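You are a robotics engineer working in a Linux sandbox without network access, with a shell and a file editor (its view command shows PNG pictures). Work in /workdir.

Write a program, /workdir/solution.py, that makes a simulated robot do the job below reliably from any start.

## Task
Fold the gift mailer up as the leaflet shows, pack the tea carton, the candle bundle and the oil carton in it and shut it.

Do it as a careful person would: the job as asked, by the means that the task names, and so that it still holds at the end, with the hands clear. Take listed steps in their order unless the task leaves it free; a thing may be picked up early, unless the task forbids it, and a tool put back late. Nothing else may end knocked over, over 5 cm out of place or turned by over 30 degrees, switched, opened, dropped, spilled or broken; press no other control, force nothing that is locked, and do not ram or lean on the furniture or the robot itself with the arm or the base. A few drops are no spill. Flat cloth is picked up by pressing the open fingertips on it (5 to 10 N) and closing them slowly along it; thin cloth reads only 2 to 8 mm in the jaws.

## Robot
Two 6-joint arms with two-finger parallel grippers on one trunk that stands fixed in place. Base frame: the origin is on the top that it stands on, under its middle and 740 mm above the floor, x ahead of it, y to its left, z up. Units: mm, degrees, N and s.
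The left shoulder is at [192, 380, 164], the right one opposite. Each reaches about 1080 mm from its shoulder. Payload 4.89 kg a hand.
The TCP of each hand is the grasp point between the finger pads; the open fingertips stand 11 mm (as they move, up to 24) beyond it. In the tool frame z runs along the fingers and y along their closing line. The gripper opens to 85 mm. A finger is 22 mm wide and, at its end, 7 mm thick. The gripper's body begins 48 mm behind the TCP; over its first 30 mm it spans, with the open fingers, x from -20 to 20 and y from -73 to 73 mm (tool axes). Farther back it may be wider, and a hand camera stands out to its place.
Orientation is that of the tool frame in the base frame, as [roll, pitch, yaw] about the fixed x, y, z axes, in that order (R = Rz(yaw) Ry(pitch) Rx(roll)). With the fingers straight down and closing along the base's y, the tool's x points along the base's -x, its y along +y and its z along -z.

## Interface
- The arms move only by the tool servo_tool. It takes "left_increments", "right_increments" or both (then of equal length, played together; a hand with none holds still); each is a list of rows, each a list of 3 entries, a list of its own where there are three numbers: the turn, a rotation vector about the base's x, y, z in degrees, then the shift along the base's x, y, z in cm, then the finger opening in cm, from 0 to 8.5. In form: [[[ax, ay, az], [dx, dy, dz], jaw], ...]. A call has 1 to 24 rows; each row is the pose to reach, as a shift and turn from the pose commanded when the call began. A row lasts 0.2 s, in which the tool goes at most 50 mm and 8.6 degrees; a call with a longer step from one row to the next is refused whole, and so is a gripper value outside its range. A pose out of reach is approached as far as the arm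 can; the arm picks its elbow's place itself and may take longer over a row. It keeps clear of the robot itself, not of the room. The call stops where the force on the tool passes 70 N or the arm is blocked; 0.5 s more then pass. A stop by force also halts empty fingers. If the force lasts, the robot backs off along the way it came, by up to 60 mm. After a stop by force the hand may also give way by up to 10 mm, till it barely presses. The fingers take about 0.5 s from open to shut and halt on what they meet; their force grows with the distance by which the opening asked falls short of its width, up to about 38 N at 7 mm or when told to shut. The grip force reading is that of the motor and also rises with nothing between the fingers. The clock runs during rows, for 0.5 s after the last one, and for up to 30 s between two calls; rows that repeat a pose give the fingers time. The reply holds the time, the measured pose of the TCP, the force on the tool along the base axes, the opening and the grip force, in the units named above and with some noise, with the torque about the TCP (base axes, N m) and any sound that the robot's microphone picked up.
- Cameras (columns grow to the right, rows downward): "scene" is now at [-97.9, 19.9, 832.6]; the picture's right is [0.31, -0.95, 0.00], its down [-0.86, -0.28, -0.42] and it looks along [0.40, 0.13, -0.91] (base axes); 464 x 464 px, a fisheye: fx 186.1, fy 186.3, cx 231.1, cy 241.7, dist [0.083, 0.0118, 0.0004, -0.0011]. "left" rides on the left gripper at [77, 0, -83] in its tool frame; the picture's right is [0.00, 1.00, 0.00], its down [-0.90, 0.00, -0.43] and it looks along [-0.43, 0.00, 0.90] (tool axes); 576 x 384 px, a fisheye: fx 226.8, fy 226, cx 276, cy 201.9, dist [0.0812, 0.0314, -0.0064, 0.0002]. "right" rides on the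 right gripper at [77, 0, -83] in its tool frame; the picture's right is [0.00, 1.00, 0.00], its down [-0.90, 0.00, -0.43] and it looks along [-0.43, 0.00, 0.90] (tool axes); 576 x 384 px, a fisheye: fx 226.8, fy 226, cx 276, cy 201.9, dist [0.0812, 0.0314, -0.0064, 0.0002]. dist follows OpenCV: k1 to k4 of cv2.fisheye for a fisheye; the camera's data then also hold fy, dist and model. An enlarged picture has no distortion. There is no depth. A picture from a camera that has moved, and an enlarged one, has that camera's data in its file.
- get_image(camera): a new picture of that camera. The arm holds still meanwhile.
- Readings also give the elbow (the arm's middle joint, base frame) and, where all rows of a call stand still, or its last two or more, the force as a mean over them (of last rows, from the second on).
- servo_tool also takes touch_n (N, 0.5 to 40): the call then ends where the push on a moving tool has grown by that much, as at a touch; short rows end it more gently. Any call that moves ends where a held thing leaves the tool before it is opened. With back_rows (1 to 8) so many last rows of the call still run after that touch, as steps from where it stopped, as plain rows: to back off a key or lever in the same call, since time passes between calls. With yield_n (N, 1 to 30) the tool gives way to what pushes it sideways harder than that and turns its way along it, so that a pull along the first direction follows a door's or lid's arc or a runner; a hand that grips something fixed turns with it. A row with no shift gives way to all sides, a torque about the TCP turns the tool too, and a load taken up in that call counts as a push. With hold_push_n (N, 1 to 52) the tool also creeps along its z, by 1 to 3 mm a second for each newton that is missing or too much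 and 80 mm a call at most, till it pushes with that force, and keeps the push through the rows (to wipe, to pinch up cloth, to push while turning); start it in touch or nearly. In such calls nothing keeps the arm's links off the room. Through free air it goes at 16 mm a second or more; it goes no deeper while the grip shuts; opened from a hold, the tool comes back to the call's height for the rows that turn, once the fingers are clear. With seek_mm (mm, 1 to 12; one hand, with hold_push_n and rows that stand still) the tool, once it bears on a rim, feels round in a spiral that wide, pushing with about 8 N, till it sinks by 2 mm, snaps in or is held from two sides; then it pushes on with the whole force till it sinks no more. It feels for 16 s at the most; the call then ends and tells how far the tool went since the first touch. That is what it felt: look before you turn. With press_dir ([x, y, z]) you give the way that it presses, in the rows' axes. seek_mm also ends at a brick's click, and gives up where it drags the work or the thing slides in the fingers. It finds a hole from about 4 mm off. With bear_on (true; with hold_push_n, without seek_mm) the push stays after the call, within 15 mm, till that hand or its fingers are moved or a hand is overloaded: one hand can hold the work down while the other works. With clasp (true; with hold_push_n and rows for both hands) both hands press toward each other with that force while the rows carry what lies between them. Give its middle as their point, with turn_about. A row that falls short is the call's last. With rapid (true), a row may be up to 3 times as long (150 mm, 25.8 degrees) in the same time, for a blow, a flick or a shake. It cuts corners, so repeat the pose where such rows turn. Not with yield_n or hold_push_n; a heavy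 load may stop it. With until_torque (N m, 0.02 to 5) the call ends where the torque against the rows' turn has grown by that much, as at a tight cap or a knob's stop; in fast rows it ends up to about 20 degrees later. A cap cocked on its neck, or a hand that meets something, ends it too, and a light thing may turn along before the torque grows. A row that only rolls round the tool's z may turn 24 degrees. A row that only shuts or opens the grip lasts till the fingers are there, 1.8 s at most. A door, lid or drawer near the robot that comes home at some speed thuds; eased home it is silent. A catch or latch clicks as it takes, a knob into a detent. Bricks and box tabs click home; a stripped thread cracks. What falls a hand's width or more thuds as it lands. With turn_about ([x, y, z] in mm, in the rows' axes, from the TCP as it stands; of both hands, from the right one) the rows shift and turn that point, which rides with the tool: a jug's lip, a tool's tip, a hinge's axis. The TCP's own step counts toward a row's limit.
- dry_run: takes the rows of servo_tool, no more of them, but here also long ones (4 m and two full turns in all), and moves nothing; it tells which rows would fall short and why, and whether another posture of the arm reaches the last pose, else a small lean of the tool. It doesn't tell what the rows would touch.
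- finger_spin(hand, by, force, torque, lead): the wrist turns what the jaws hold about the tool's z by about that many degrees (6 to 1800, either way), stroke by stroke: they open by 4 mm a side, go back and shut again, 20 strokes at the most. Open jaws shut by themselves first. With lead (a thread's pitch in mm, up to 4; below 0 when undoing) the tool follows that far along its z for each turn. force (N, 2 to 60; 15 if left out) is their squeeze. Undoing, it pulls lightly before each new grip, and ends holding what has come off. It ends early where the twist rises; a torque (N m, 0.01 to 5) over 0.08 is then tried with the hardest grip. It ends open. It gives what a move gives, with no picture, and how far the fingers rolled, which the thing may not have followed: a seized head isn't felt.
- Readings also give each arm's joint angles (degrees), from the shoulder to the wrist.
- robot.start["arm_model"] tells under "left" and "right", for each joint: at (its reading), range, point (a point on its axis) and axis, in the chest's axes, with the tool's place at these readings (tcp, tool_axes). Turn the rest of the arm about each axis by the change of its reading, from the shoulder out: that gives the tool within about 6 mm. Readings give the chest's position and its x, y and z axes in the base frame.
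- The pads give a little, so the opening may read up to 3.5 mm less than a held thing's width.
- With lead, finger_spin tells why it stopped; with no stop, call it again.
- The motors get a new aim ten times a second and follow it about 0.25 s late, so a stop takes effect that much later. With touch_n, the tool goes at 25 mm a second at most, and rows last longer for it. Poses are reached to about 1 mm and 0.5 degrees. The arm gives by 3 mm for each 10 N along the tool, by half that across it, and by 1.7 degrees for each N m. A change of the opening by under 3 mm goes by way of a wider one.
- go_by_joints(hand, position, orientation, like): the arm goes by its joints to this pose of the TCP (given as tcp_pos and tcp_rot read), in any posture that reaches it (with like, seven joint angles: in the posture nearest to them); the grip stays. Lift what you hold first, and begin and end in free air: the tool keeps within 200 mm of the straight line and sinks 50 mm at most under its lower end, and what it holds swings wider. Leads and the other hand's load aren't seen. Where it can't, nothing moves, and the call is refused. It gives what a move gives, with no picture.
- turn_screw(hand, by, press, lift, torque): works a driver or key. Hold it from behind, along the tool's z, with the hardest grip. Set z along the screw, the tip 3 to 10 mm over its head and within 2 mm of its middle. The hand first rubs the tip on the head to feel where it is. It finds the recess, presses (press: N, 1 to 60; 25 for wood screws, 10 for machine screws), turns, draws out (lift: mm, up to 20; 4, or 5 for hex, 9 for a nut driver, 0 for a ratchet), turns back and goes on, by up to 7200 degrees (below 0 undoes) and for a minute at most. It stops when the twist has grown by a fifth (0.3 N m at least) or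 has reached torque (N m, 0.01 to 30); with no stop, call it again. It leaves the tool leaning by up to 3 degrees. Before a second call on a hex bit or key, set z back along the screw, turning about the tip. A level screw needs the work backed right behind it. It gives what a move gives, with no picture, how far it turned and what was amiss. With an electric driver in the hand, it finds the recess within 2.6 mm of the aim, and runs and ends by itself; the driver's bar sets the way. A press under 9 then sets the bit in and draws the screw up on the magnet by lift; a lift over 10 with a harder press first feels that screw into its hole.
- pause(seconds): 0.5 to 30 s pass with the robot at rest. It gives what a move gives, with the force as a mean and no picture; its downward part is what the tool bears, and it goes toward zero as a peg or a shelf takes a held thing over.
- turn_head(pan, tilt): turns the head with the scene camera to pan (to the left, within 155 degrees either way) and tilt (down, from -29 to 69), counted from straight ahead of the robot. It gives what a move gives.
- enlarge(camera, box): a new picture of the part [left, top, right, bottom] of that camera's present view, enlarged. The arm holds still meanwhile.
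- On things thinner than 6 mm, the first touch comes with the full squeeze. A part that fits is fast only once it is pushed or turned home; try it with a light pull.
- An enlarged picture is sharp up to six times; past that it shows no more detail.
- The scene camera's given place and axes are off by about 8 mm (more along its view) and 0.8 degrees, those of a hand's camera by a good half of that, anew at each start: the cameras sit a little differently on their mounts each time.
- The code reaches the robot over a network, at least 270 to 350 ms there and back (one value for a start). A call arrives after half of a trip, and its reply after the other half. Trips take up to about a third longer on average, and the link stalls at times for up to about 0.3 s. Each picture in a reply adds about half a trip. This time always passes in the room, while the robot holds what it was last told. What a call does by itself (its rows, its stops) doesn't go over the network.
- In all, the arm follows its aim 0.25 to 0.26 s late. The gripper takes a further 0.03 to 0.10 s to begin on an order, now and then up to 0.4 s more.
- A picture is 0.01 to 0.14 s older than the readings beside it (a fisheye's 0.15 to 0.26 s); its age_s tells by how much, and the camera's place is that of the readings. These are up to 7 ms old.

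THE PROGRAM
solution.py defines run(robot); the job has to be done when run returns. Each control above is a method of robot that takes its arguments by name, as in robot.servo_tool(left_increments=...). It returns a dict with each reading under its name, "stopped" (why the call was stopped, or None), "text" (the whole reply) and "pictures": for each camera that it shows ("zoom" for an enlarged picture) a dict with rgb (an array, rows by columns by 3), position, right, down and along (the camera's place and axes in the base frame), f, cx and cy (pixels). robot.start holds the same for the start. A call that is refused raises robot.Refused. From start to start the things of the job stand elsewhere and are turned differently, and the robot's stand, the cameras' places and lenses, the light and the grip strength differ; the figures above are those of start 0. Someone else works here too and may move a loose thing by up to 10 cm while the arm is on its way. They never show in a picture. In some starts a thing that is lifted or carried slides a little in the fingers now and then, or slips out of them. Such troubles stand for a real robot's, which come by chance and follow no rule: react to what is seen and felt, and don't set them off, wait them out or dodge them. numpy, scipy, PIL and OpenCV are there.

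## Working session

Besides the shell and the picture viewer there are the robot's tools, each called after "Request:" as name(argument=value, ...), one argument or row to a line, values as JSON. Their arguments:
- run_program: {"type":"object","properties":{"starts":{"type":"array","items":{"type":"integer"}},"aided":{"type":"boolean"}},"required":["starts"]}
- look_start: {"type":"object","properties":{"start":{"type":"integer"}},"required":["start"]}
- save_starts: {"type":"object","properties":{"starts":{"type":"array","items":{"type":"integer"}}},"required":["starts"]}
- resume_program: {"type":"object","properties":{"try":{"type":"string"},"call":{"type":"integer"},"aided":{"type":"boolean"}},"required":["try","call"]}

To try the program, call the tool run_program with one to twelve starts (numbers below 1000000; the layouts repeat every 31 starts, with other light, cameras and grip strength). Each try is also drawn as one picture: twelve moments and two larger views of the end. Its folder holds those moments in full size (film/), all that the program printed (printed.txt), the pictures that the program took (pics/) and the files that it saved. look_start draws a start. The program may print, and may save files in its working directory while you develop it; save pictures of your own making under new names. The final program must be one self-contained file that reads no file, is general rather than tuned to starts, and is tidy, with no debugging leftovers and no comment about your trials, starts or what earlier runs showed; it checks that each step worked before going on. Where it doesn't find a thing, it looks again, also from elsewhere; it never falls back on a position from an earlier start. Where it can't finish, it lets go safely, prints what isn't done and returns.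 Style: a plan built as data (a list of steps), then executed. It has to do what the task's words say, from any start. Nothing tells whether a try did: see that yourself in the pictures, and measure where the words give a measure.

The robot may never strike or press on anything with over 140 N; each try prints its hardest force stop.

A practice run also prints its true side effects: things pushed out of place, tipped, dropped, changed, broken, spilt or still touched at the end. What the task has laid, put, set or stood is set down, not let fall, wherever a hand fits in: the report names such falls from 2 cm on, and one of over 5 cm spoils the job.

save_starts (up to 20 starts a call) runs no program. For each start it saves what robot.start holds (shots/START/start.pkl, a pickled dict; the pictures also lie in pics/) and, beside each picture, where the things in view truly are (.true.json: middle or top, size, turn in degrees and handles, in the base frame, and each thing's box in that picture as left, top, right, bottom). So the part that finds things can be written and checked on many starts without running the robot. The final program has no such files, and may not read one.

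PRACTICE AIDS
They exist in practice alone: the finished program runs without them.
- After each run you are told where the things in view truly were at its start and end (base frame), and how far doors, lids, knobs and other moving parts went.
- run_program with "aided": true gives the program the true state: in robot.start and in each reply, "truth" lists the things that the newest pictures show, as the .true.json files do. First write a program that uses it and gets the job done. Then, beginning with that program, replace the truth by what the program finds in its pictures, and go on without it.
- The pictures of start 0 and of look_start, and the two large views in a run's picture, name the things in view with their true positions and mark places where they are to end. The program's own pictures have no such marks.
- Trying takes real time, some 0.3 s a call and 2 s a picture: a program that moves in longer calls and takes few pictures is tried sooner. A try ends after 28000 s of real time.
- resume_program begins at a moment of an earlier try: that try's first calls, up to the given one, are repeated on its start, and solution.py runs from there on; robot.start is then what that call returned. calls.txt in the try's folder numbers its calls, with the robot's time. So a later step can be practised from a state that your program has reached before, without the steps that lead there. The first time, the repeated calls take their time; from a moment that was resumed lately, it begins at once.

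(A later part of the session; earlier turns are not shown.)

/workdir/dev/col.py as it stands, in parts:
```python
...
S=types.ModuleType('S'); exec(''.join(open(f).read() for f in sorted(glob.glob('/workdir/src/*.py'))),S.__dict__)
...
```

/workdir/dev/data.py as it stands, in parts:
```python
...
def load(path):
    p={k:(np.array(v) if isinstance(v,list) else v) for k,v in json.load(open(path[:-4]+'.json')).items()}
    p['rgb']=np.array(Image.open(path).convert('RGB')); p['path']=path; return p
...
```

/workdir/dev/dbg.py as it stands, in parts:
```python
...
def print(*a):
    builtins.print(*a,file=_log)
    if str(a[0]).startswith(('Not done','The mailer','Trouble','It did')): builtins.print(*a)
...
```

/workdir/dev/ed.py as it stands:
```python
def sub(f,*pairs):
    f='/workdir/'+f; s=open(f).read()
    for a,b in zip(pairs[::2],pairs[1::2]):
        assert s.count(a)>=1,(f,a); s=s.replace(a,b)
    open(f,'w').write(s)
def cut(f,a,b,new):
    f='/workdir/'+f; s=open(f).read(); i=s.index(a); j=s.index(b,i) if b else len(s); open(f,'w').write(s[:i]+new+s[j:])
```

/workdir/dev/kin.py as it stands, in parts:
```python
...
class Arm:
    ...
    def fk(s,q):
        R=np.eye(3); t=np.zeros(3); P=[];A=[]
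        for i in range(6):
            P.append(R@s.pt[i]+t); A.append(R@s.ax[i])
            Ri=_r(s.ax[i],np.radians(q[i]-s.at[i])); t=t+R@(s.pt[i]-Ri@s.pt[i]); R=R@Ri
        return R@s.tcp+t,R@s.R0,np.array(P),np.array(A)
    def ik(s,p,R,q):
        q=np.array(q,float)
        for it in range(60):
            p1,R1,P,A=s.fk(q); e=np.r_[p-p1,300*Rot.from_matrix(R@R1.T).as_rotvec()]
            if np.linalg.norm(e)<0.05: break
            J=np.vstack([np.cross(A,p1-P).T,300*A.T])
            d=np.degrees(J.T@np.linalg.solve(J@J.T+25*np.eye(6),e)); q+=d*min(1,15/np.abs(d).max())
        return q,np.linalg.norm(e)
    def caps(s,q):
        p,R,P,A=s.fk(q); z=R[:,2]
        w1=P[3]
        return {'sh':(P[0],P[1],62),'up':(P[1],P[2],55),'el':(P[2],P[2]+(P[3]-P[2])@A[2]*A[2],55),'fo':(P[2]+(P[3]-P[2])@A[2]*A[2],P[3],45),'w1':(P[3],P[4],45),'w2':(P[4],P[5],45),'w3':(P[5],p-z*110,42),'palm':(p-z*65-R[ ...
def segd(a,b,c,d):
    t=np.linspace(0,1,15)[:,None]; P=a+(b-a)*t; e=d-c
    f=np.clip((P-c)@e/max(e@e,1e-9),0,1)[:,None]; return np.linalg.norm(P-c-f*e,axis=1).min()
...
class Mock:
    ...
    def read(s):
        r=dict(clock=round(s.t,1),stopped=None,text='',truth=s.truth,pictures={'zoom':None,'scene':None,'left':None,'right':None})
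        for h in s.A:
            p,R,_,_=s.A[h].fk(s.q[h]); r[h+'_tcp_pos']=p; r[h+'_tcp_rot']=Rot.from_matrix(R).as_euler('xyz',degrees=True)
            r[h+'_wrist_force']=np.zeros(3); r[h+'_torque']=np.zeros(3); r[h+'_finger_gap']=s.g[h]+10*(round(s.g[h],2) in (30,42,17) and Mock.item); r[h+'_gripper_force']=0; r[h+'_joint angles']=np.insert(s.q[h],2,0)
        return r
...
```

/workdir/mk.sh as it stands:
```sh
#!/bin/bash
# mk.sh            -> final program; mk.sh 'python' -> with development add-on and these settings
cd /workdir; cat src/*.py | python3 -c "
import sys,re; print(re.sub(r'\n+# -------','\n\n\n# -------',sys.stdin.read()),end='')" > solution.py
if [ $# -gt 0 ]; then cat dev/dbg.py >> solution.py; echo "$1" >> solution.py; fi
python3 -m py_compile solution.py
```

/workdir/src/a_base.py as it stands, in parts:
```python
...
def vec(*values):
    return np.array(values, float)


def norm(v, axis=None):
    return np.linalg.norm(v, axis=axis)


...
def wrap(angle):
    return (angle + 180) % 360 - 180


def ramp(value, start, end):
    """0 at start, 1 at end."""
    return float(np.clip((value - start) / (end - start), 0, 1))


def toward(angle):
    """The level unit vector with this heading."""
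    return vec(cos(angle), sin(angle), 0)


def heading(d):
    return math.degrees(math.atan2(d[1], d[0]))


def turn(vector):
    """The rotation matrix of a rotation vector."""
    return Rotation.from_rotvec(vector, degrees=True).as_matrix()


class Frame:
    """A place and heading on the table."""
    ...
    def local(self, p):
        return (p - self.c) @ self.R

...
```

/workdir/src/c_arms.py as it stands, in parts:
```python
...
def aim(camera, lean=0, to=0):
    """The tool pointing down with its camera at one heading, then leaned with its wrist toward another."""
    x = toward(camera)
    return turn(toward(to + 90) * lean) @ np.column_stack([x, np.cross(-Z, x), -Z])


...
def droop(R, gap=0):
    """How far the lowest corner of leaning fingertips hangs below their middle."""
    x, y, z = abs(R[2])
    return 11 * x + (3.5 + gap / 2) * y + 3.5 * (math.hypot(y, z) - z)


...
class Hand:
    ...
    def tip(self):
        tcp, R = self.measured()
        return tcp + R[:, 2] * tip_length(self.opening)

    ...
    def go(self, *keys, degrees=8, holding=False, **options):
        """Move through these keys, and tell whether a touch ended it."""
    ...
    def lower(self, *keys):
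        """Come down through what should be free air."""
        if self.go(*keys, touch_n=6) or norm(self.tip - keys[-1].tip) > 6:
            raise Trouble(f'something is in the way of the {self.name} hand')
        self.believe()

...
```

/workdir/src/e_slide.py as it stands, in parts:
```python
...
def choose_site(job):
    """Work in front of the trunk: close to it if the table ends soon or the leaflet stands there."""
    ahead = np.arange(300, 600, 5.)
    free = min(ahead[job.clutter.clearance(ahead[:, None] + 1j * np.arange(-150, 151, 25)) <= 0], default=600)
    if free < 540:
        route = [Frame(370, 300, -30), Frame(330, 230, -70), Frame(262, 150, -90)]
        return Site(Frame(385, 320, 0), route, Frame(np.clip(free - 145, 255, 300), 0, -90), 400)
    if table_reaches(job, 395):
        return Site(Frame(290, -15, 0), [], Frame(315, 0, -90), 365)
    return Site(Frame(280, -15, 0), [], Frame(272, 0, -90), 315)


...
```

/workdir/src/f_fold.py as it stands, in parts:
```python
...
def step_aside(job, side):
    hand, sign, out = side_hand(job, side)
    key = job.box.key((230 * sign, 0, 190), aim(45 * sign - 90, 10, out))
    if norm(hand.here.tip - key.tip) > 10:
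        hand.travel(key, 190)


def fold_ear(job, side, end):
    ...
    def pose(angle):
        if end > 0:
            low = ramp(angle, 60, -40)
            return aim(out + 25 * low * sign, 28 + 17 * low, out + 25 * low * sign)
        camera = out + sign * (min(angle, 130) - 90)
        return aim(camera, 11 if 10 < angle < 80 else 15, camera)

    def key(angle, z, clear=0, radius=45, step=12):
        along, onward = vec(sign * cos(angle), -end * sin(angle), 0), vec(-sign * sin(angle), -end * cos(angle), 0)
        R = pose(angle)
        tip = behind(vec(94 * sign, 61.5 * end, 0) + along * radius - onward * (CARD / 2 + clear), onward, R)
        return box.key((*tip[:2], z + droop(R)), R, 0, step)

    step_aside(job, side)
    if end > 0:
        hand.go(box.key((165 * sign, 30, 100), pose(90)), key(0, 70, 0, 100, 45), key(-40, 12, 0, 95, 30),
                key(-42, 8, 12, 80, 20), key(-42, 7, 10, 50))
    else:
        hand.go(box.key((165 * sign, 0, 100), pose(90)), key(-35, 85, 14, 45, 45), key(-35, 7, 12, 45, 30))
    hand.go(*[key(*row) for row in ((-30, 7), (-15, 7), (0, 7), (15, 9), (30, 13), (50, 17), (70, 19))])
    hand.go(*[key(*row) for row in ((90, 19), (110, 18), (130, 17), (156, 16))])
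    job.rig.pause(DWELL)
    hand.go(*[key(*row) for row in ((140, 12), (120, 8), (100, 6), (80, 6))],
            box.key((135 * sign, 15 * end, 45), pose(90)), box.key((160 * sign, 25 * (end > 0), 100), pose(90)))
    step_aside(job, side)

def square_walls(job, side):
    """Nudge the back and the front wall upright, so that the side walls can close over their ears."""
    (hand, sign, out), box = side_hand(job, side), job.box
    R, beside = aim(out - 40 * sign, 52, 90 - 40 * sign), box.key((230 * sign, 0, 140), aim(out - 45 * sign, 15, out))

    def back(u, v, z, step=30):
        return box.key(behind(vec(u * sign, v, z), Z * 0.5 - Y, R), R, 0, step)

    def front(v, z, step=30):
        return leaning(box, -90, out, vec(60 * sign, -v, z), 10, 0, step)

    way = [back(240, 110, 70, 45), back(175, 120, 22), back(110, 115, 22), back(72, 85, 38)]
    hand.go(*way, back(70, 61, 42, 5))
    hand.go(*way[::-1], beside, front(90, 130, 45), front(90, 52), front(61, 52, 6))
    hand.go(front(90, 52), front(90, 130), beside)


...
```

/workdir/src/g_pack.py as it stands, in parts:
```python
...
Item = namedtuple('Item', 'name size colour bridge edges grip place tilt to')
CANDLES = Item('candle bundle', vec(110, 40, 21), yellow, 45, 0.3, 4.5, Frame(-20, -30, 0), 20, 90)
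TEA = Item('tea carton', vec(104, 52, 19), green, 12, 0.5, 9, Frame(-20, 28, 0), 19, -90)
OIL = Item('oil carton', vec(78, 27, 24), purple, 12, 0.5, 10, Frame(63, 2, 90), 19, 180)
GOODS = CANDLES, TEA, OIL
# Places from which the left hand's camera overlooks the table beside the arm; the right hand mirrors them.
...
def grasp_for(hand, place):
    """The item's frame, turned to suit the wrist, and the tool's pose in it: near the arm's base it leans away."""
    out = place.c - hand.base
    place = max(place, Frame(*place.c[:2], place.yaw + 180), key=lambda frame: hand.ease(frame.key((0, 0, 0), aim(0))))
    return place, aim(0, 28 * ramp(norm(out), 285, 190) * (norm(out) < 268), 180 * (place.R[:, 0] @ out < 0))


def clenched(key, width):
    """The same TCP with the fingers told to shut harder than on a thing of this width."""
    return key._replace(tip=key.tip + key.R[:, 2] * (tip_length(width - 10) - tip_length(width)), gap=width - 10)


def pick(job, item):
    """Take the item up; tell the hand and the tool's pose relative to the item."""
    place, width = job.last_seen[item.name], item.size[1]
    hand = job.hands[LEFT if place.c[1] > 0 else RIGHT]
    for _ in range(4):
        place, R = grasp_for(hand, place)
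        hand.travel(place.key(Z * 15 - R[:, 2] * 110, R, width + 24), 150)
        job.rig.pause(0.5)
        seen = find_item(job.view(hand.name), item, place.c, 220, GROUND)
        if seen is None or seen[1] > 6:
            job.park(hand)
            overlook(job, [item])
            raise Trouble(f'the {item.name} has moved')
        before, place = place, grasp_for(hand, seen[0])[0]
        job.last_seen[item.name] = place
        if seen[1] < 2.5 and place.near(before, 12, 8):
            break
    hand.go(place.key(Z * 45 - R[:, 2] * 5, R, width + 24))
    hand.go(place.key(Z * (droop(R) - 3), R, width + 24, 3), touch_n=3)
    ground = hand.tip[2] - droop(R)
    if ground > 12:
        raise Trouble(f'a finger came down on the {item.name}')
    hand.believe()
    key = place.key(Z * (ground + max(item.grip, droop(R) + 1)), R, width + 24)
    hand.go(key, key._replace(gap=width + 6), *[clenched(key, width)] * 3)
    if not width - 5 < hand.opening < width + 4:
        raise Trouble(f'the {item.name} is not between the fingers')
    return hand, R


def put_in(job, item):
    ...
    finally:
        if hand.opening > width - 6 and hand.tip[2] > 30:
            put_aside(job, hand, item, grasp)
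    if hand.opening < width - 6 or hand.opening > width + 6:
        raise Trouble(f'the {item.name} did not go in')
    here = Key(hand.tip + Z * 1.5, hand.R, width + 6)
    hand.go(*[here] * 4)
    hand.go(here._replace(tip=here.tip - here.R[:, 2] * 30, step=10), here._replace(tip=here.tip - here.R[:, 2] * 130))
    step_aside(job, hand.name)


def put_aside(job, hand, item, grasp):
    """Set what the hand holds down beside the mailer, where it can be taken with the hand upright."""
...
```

```bash
cd /workdir; cat > /tmp/g.py <<'E'
import json,numpy as np
for n in range(31):
    T={t['name']:t for c in ('scene','left','right') for t in json.load(open(f'/workdir/shots/{n}/pics/000_{c}.true.json'))['things']}
    o=[]
    for k in('tea carton','candle bundle','oil carton'):
        if k not in T: o.append(k[:3]+' ?'); continue
        t=T[k]; x,y=t['centre'][:2]; d=np.array([x-60,y-420*np.sign(y)]); h=np.degrees(np.arctan2(d[1],d[0]))
        r=np.hypot(*d); o.append(f"{k[:3]} ({x:.0f},{y:.0f}) r{r:.0f} a{abs((t['yaw']-h+90)%180-90):.0f}"+' *'*int(r<268))
    print(n,' | '.join(o))
E
python3 /tmp/g.py; ls runs | head -20
```

```text
0 tea (333,618) r337 a53 | can (173,625) r234 a23 * | oil (253,622) r279 a43
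1 tea (171,679) r282 a27 | can (11,675) r260 a12 * | oil (91,677) r259 a11 *
2 tea (156,760) r353 a3 | can (311,719) r390 a22 | oil (233,740) r364 a15
3 tea (108,722) r306 a19 | can (267,743) r384 a38 | oil (188,733) r338 a32
4 tea (322,678) r368 a48 | can (162,676) r276 a20 | oil (242,677) r315 a38
5 tea (161,732) r328 a14 | can (320,716) r394 a32 | oil (240,724) r353 a27
6 tea (326,-626) r336 a52 | can (292,-470) r237 a21 * | oil (309,-548) r280 a41
7 tea (337,766) r443 a43 | can (177,760) r360 a18 | oil (257,763) r396 a34
8 tea (38,762) r343 a21 | can (189,709) r316 a2 | oil (114,735) r320 a7
9 tea (236,669) r305 a24 | can (392,634) r395 a41 | oil (314,652) r344 a37
10 tea (358,672) r390 a41 | can (201,703) r316 a12 | oil (279,687) r345 a30
11 tea (228,760) r379 a29 | can (68,758) r338 a1 | oil (148,759) r350 a18
12 tea (323,726) r403 a41 | can (163,732) r329 a13 | oil (243,729) r359 a31
13 tea (129,712) r300 a7 | can (287,690) r353 a29 | oil (208,701) r318 a22
14 tea (234,675) r309 a27 | can (76,700) r280 a9 | oil (155,688) r284 a13
15 tea (-16,655) r247 a22 * | can (143,639) r234 a12 * | oil (64,647) r227 a3 *
16 tea (187,670) r280 a18 | can (30,702) r284 a20 | oil (109,686) r270 a1
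17 tea (173,595) r208 a29 * | can (102,738) r321 a59 | oil (138,666) r258 a44 *
18 tea (70,740) r320 a30 | can (202,651) r271 a5 | oil (136,695) r285 a17
19 tea (166,740) r337 a21 | can (326,744) r419 a37 | oil (246,742) r372 a33
20 tea (131,659) r249 a6 * | can (287,624) r305 a32 | oil (209,641) r267 a23 *
21 tea (78,717) r298 a18 | can (225,655) r287 a9 | oil (151,686) r281 a2
22 tea (418,-441) r359 a84 | can (258,-443) r199 a85 * | oil (338,-442) r279 a82
23 tea (354,761) r450 a46 | can (194,752) r358 a22 | oil (274,757) r399 a37
24 tea (232,-547) r214 a58 * | can (391,-565) r361 a75 | oil (311,-556) r285 a66
25 tea (260,718) r359 a39 | can (100,710) r293 a8 | oil (180,714) r318 a27
26 tea (160,724) r320 a21 | can (320,726) r402 a38 | oil (240,725) r354 a34
27 tea (123,613) r203 a15 * | can (283,598) r285 a43 | oil (203,605) r234 a35 *
28 tea (216,682) r305 a18 | can (370,641) r381 a37 | oil (293,662) r336 a31
29 tea (204,659) r279 a16 | can (357,612) r354 a37 | oil (280,635) r308 a31
30 tea (229,727) r350 a43 | can (73,694) r274 a12 | oil (151,711) r305 a31
002_start1
004_start0
005_start6
006_start6
007_start0
008_start0
009_start0
010_start0
011_start0
012_start0
013_start0
014_start0
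015_start0
016_start0
017_start0
018_start0
019_start0
020_start0
021_start0
022_start0
```

```bash
cd /workdir; cat > /tmp/c.py <<'E'
exec(open('/workdir/dev/col.py').read())
from kin import *
import json
X,Y,Z=np.eye(3); vec=S.vec
def test(h,tip,R):
    A=Arm(h); side=1 if h=='left' else -1; base=vec(60,420*side,0)
    w=tip-R[:,2]*266; out=w-base; pl=S.heading(out)+side*np.degrees(np.arcsin(min(1,134/np.hypot(*out[:2]))))
    st=pickle.load(open('/workdir/shots/0/start.pkl','rb')); q=np.array(st[h+'_joint angles'])[[0,1,3,4,5,6]]
    p0,R0,_,_=A.fk(q); o0=p0-base
    # walk round
    h0,h1=S.heading(o0),S.heading(out); c0=S.heading(R0[:,0])
    for t in np.linspace(0,1,8): q,e=A.ik(base+S.toward(h0+(h1-h0)*t)*380+Z*100,S.aim(c0+(h1-h0)*t),q)
    for c in np.linspace(0,S.wrap(S.heading(R[:,0])-(c0+h1-h0)),6): q,e=A.ik(base+S.toward(h1)*380+Z*100,S.aim(c0+h1-h0+c),q)
    q,e=A.ik(base+S.toward(h1)*380+Z*100+R[:,2]*242+Z*242,R,q); q,e=A.ik(tip-R[:,2]*24,R,q); C=A.caps(q)
    own=min(segd(*C[a][:2],*C[b][:2])-C[a][2]-C[b][2] for a in('w3','palm','cam') for b in('sh','up'))
    return round(q[2]),round(own),round(180-abs(S.wrap(q[5]))),round(C['cam'][0][2]),round(e)
if __name__=='__main__':
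  for n,k in((22,'candle bundle'),(24,'tea carton'),(17,'tea carton'),(27,'tea carton'),(27,'oil carton'),(6,'candle bundle')):
    T={t['name']:t for c in ('scene','left','right') for t in json.load(open(f'/workdir/shots/{n}/pics/000_{c}.true.json'))['things']}; t=T[k]; h='left' if t['centre'][1]>0 else 'right'
    c=vec(*t['centre'][:2],14); base=vec(60,420*np.sign(c[1]),0); print(n,k,c,t['yaw'])
    for flip in(0,180):
        F=S.Frame(*c[:2],t['yaw']+flip); o=90*np.sign(F.R[:,1]@(c-base))
        for across in (0,8):
            print(' cam',S.wrap(F.yaw),'across',across,*[f"{l}:{test(h,c,F.R@S.turn(S.toward(o+90)*across)@S.aim(0,l,0))[:3]}" for l in(-35,-25,-12,0,12,25,35)])
E
python3 /tmp/c.py | tr -d ' ' | sed 's/)/) /g'; python3 -c "
import pickle;print(pickle.load(open('/workdir/shots/0/start.pkl','rb'))['arm_model']['right']['range'])"
```

```text
22candlebundle[258.-443.14.]-92.0
cam-92.0across0-35:(163,84,91) -25:(165,74,77) -12:(165,58,59) 0:(163,44,43) 12:(160,37,30) 25:(157,43,21) 35:(154,51,16) 
cam-92.0across8-35:(159,91,91) -25:(160,83,79) -12:(160,72,65) 0:(158,63,52) 12:(156,58,41) 25:(153,59,31) 35:(151,63,25) 
cam88.0across0-35:(154,8,164) -25:(157,3,159) -12:(160,8,150) 0:(163,28,137) 12:(165,58,121) 25:(165,74,103) 35:(163,84,89) 
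cam88.0across8-35:(151,36,155) -25:(153,34,149) -12:(156,41,139) 0:(158,59,128) 12:(160,72,115) 25:(160,83,101) 35:(159,91,89) 
24teacarton[232.-547.14.]86.0
cam86.0across0-35:(145,60,172) -25:(150,42,170) -12:(156,26,166) 0:(162,21,161) 12:(167,32,154) 25:(172,49,141) 35:(176,56,130) 
cam86.0across8-35:(143,80,163) -25:(147,66,160) -12:(153,54,156) 0:(158,52,151) 12:(163,62,143) 25:(167,80,133) 35:(169,81,125) 
cam-94.0across0-35:(176,56,50) -25:(172,49,39) -12:(167,50,26) 0:(162,63,19) 12:(156,79,14) 25:(150,101,10) 35:(145,116,8) 
cam-94.0across8-35:(169,81,55) -25:(167,80,47) -12:(163,85,37) 0:(158,94,29) 12:(153,103,24) 25:(147,115,20) 35:(143,125,17) 
17teacarton[173.595.14.]-152.0
cam-152.0across0-35:(143,120,146) -25:(149,100,138) -12:(156,76,126) 0:(162,45,111) 12:(165,-12,86) 25:(161,-74,41) 35:(162,-58,19) 
cam-152.0across8-35:(141,130,139) -25:(146,111,132) -12:(153,83,121) 0:(159,44,107) 12:(163,0,87) 25:(163,-60,54) 35:(161,-76,21) 
cam28.0across0-35:(162,-58,161) -25:(161,-74,139) -12:(165,-12,94) 0:(162,45,69) 12:(156,86,54) 25:(149,121,42) 35:(143,142,34) 
cam28.0across8-35:(161,-76,159) -25:(163,-60,126) -12:(163,0,93) 0:(159,44,73) 12:(153,83,60) 25:(146,118,48) 35:(141,139,41) 
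27teacarton[123.613.14.]87.0
cam87.0across0-35:(185,2,9) -25:(170,-41,37) -12:(167,-19,42) 0:(163,48,26) 12:(155,90,19) 25:(147,126,14) 35:(141,146,11) 
cam87.0across8-35:(193,-49,29) -25:(168,-50,38) -12:(169,20,22) 0:(162,69,14) 12:(155,104,9) 25:(146,136,5) 35:(141,159,3) 
cam-93.0across0-35:(141,93,169) -25:(147,68,166) -12:(155,37,161) 0:(163,10,154) 12:(167,-19,138) 25:(170,-41,143) 35:(185,2,171) 
cam-93.0across8-35:(141,99,177) -25:(146,76,175) -12:(155,47,171) 0:(162,25,166) 12:(169,8,158) 25:(168,-50,142) 35:(193,-49,151) 
27oilcarton[203.605.14.]87.0
cam87.0across0-35:(185,-9,1) -25:(175,17,1) -12:(167,53,0) 0:(160,88,0) 12:(152,116,0) 25:(144,146,0) 35:(139,168,0) 
cam87.0across8-35:(179,25,18) -25:(173,60,13) -12:(164,85,11) 0:(157,112,10) 12:(150,135,9) 25:(142,161,9) 35:(137,176,9) 
cam-93.0across0-35:(139,107,180) -25:(144,85,180) -12:(152,58,180) 0:(160,38,180) 12:(167,28,180) 25:(175,17,179) 35:(185,-9,179) 
cam-93.0across8-35:(137,119,171) -25:(142,100,171) -12:(150,77,171) 0:(157,62,170) 12:(164,56,169) 25:(173,60,167) 35:(179,26,162) 
6candlebundle[292.-470.14.]-171.0
cam-171.0across0-35:(137,147,152) -25:(144,125,145) -12:(152,98,136) 0:(159,74,124) 12:(165,34,107) 25:(163,-65,64) 35:(160,-46,32) 
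cam-171.0across8-35:(136,155,145) -25:(142,133,139) -12:(149,105,130) 0:(156,79,119) 12:(162,35,103) 25:(165,-28,75) 35:(161,-63,35) 
cam9.0across0-35:(160,-46,148) -25:(163,-65,116) -12:(165,34,73) 0:(159,84,56) 12:(152,121,44) 25:(144,154,35) 35:(137,175,28) 
cam9.0across8-35:(161,-63,145) -25:(165,-28,105) -12:(162,35,77) 0:(156,79,61) 12:(149,116,50) 25:(142,149,41) 35:(136,171,35) 
[[-170.0, 170.0], [-95.0, 112.0], [0.0, 0.0], [2.0, 164.0], [-66.0, 273.0], [-170.0, 170.0], [-175.0, 175.0]]
```

```bash
cd /workdir; cp -r src /tmp/src_073b; python3 - <<'E'
exec(open('dev/ed.py').read())
sub('src/f_fold.py',
"""            low = ramp(angle, 60, -40)
            return aim(out + 25 * low * sign, 28 + 17 * low, out + 25 * low * sign)
""","""            return aim(out, 28 + 17 * ramp(angle, 60, -40), out)
""",
"""        hand.go(box.key((165 * sign, 30, 100), pose(90)), key(0, 70, 0, 100, 45), key(-40, 12, 0, 95, 30),
                key(-42, 8, 12, 80, 20), key(-42, 7, 10, 50))
""","""        hand.go(box.key((165 * sign, 30, 100), pose(90)), box.key((195 * sign, 70, 77), pose(0)),
                *[box.key((u * sign, 121, 16), pose(-42), 0, 25) for u in (168, 128)], key(-42, 7, 10, 50))
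""",
"aim(out - 40 * sign, 52, 90 - 40 * sign)","aim(out - 52 * sign, 56, out + 38 * sign)",
"""    way = [back(240, 110, 70, 45), back(175, 120, 22), back(110, 115, 22), back(72, 85, 38)]
    hand.go(*way, back(70, 61, 42, 5))
""","""    way = [back(240, 100, 70, 45), back(175, 100, 27), back(115, 91, 27), back(80, 81, 33)]
    hand.go(*way, back(78, 61, 38, 5))
""")
sub('src/e_slide.py',"np.clip(free - 145, 255, 300)","np.clip(free - 165, 257, 300)")
sub('src/g_pack.py',"GOODS = CANDLES, TEA, OIL","GOODS = TEA, CANDLES, OIL",
"""CANDLES = Item('candle bundle', vec(110, 40, 21), yellow, 45, 0.3, 4.5, Frame(-20, -30, 0), 20, 90)
TEA = Item('tea carton', vec(104, 52, 19), green, 12, 0.5, 9, Frame(-20, 28, 0), 19, -90)
""","""TEA = Item('tea carton', vec(104, 52, 19), green, 12, 0.5, 9, Frame(-20, 28, 0), 19, -90)
CANDLES = Item('candle bundle', vec(110, 40, 21), yellow, 45, 0.3, 4.5, Frame(-20, -30, 0), 20, 90)
""",
"""    return place, aim(0, 28 * ramp(norm(out), 285, 190) * (norm(out) < 268), 180 * (place.R[:, 0] @ out < 0))
""","""    along, across, _ = place.local(place.c + out) / norm(out)
    lean = ramp(norm(out), 285, 190) * (norm(out) < 268) * vec(
        28 * np.clip(2 * along, -1, 1), 14 * np.sign(across) * ramp(abs(across), 0.7, 0.85))
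    return place, aim(0, norm(lean), heading(lean))
""",
"""        place, R = grasp_for(hand, place)
        hand.travel""","""        place, R = grasp_for(hand, place)
        hand.travel""",
"""    hand.go(place.key(Z * (droop(R) - 3), R, width + 24, 3), touch_n=3)
    ground = hand.tip[2] - droop(R)
""","""    hand.go(place.key(Z * (droop(R, width + 24) - 3), R, width + 24, 3), touch_n=3)
    ground = hand.tip[2] - droop(R, width + 24)
""",
"""    key = place.key(Z * (ground + max(item.grip, droop(R) + 1)), R, width + 24)
    hand.go(key, key._replace(gap=width + 6), *[clenched(key, width)] * 3)
""","""    wide, narrow, shut = (place.key(Z * (ground + max(item.grip, droop(R, gap) + 1)), R, gap)
                          for gap in width + vec(24, 6, 0))
    hand.go(wide, narrow, *[clenched(shut, width)] * 3)
""",
"""    step_aside(job, hand.name)


def put_aside""","""    if item is TEA:
        push_to_back_wall(job, hand, item, aim(half_turn))
    step_aside(job, hand.name)


def push_to_back_wall(job, hand, item, R):
    \"\"\"Make room for the fingers that bring the next thing.\"\"\"
    def key(v, z, step=30):
        return job.box.key((item.place.c[0], v, z), R, 0, step)

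    hand.go(key(-18, 110), key(-18, 45))
    hand.lower(key(-18, 12, 10), key(-12, 10, 6))
    hand.go(key(51.5 - item.size[1], 10, 4), touch_n=4)
    hand.go(key(-10, 14, 10), key(-10, 130))


def put_aside""")
E
for s in 22 24 6 17; do echo == $s; Q=12 python3 mock.py $s 2>&1 | tail -30; done
```

```text
== 22
push right (137+171j) 147 320.0
push left (-60+311j) -90 64.0
push right (205-56j) 90 256.0
push right (-152-92j) 0 128.0
   !! 139 fold_ear: right.palm-leaflet 1
   !! 140 fold_ear: right elbow 2
   !! 160 fold_ear: left elbow 2
   !! 171 swing_side/lift_edge/lower: left elbow 1
   !! 172 swing_side/lift_edge: left elbow 1
   !! 173 swing_side/lift_edge/press/shift: left elbow 1
   !! 174 swing_side/lift_edge/press/shift: left elbow 1
   !! 181 raise_side/square_walls: left.palm-leaflet 11
   !! 182 raise_side/square_walls: left.palm-leaflet 11
   !! 185 raise_side: left elbow 0
   !! 186 roll_side: left elbow 1
   !! 211 swing_side/lift_edge/lower: right elbow 1
   !! 212 swing_side/lift_edge: right elbow 1
   !! 213 swing_side/lift_edge/press/shift: right elbow 1
   !! 214 swing_side/lift_edge/press/shift: right elbow 1
   !! 221 raise_side: right elbow 0
   !! 222 roll_side: right elbow 1
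The mailer is folded, packed and shut.
t 978
== 24
push right (146+200j) 180 320.0
push right (70-128j) 90 288.0
push left (70-128j) 90 192.0
The mailer is folded, packed and shut.
t 953
== 6
push right (152+92j) 180 224.0
push right (205-56j) 90 256.0
push left (70-128j) 90 256.0
The mailer is folded, packed and shut.
t 917
== 17
push left (238+0j) 180 192.0
push left (205+56j) 270 128.0
   !! 31 bring_within_reach/push: left elbow 2
   !! 154 raise_side: left elbow 2
   !! 190 raise_side: right elbow 2
The mailer is folded, packed and shut.
t 926
```

```bash
cd /workdir; ./mk.sh 'pass'
```

```text
(no output)
```

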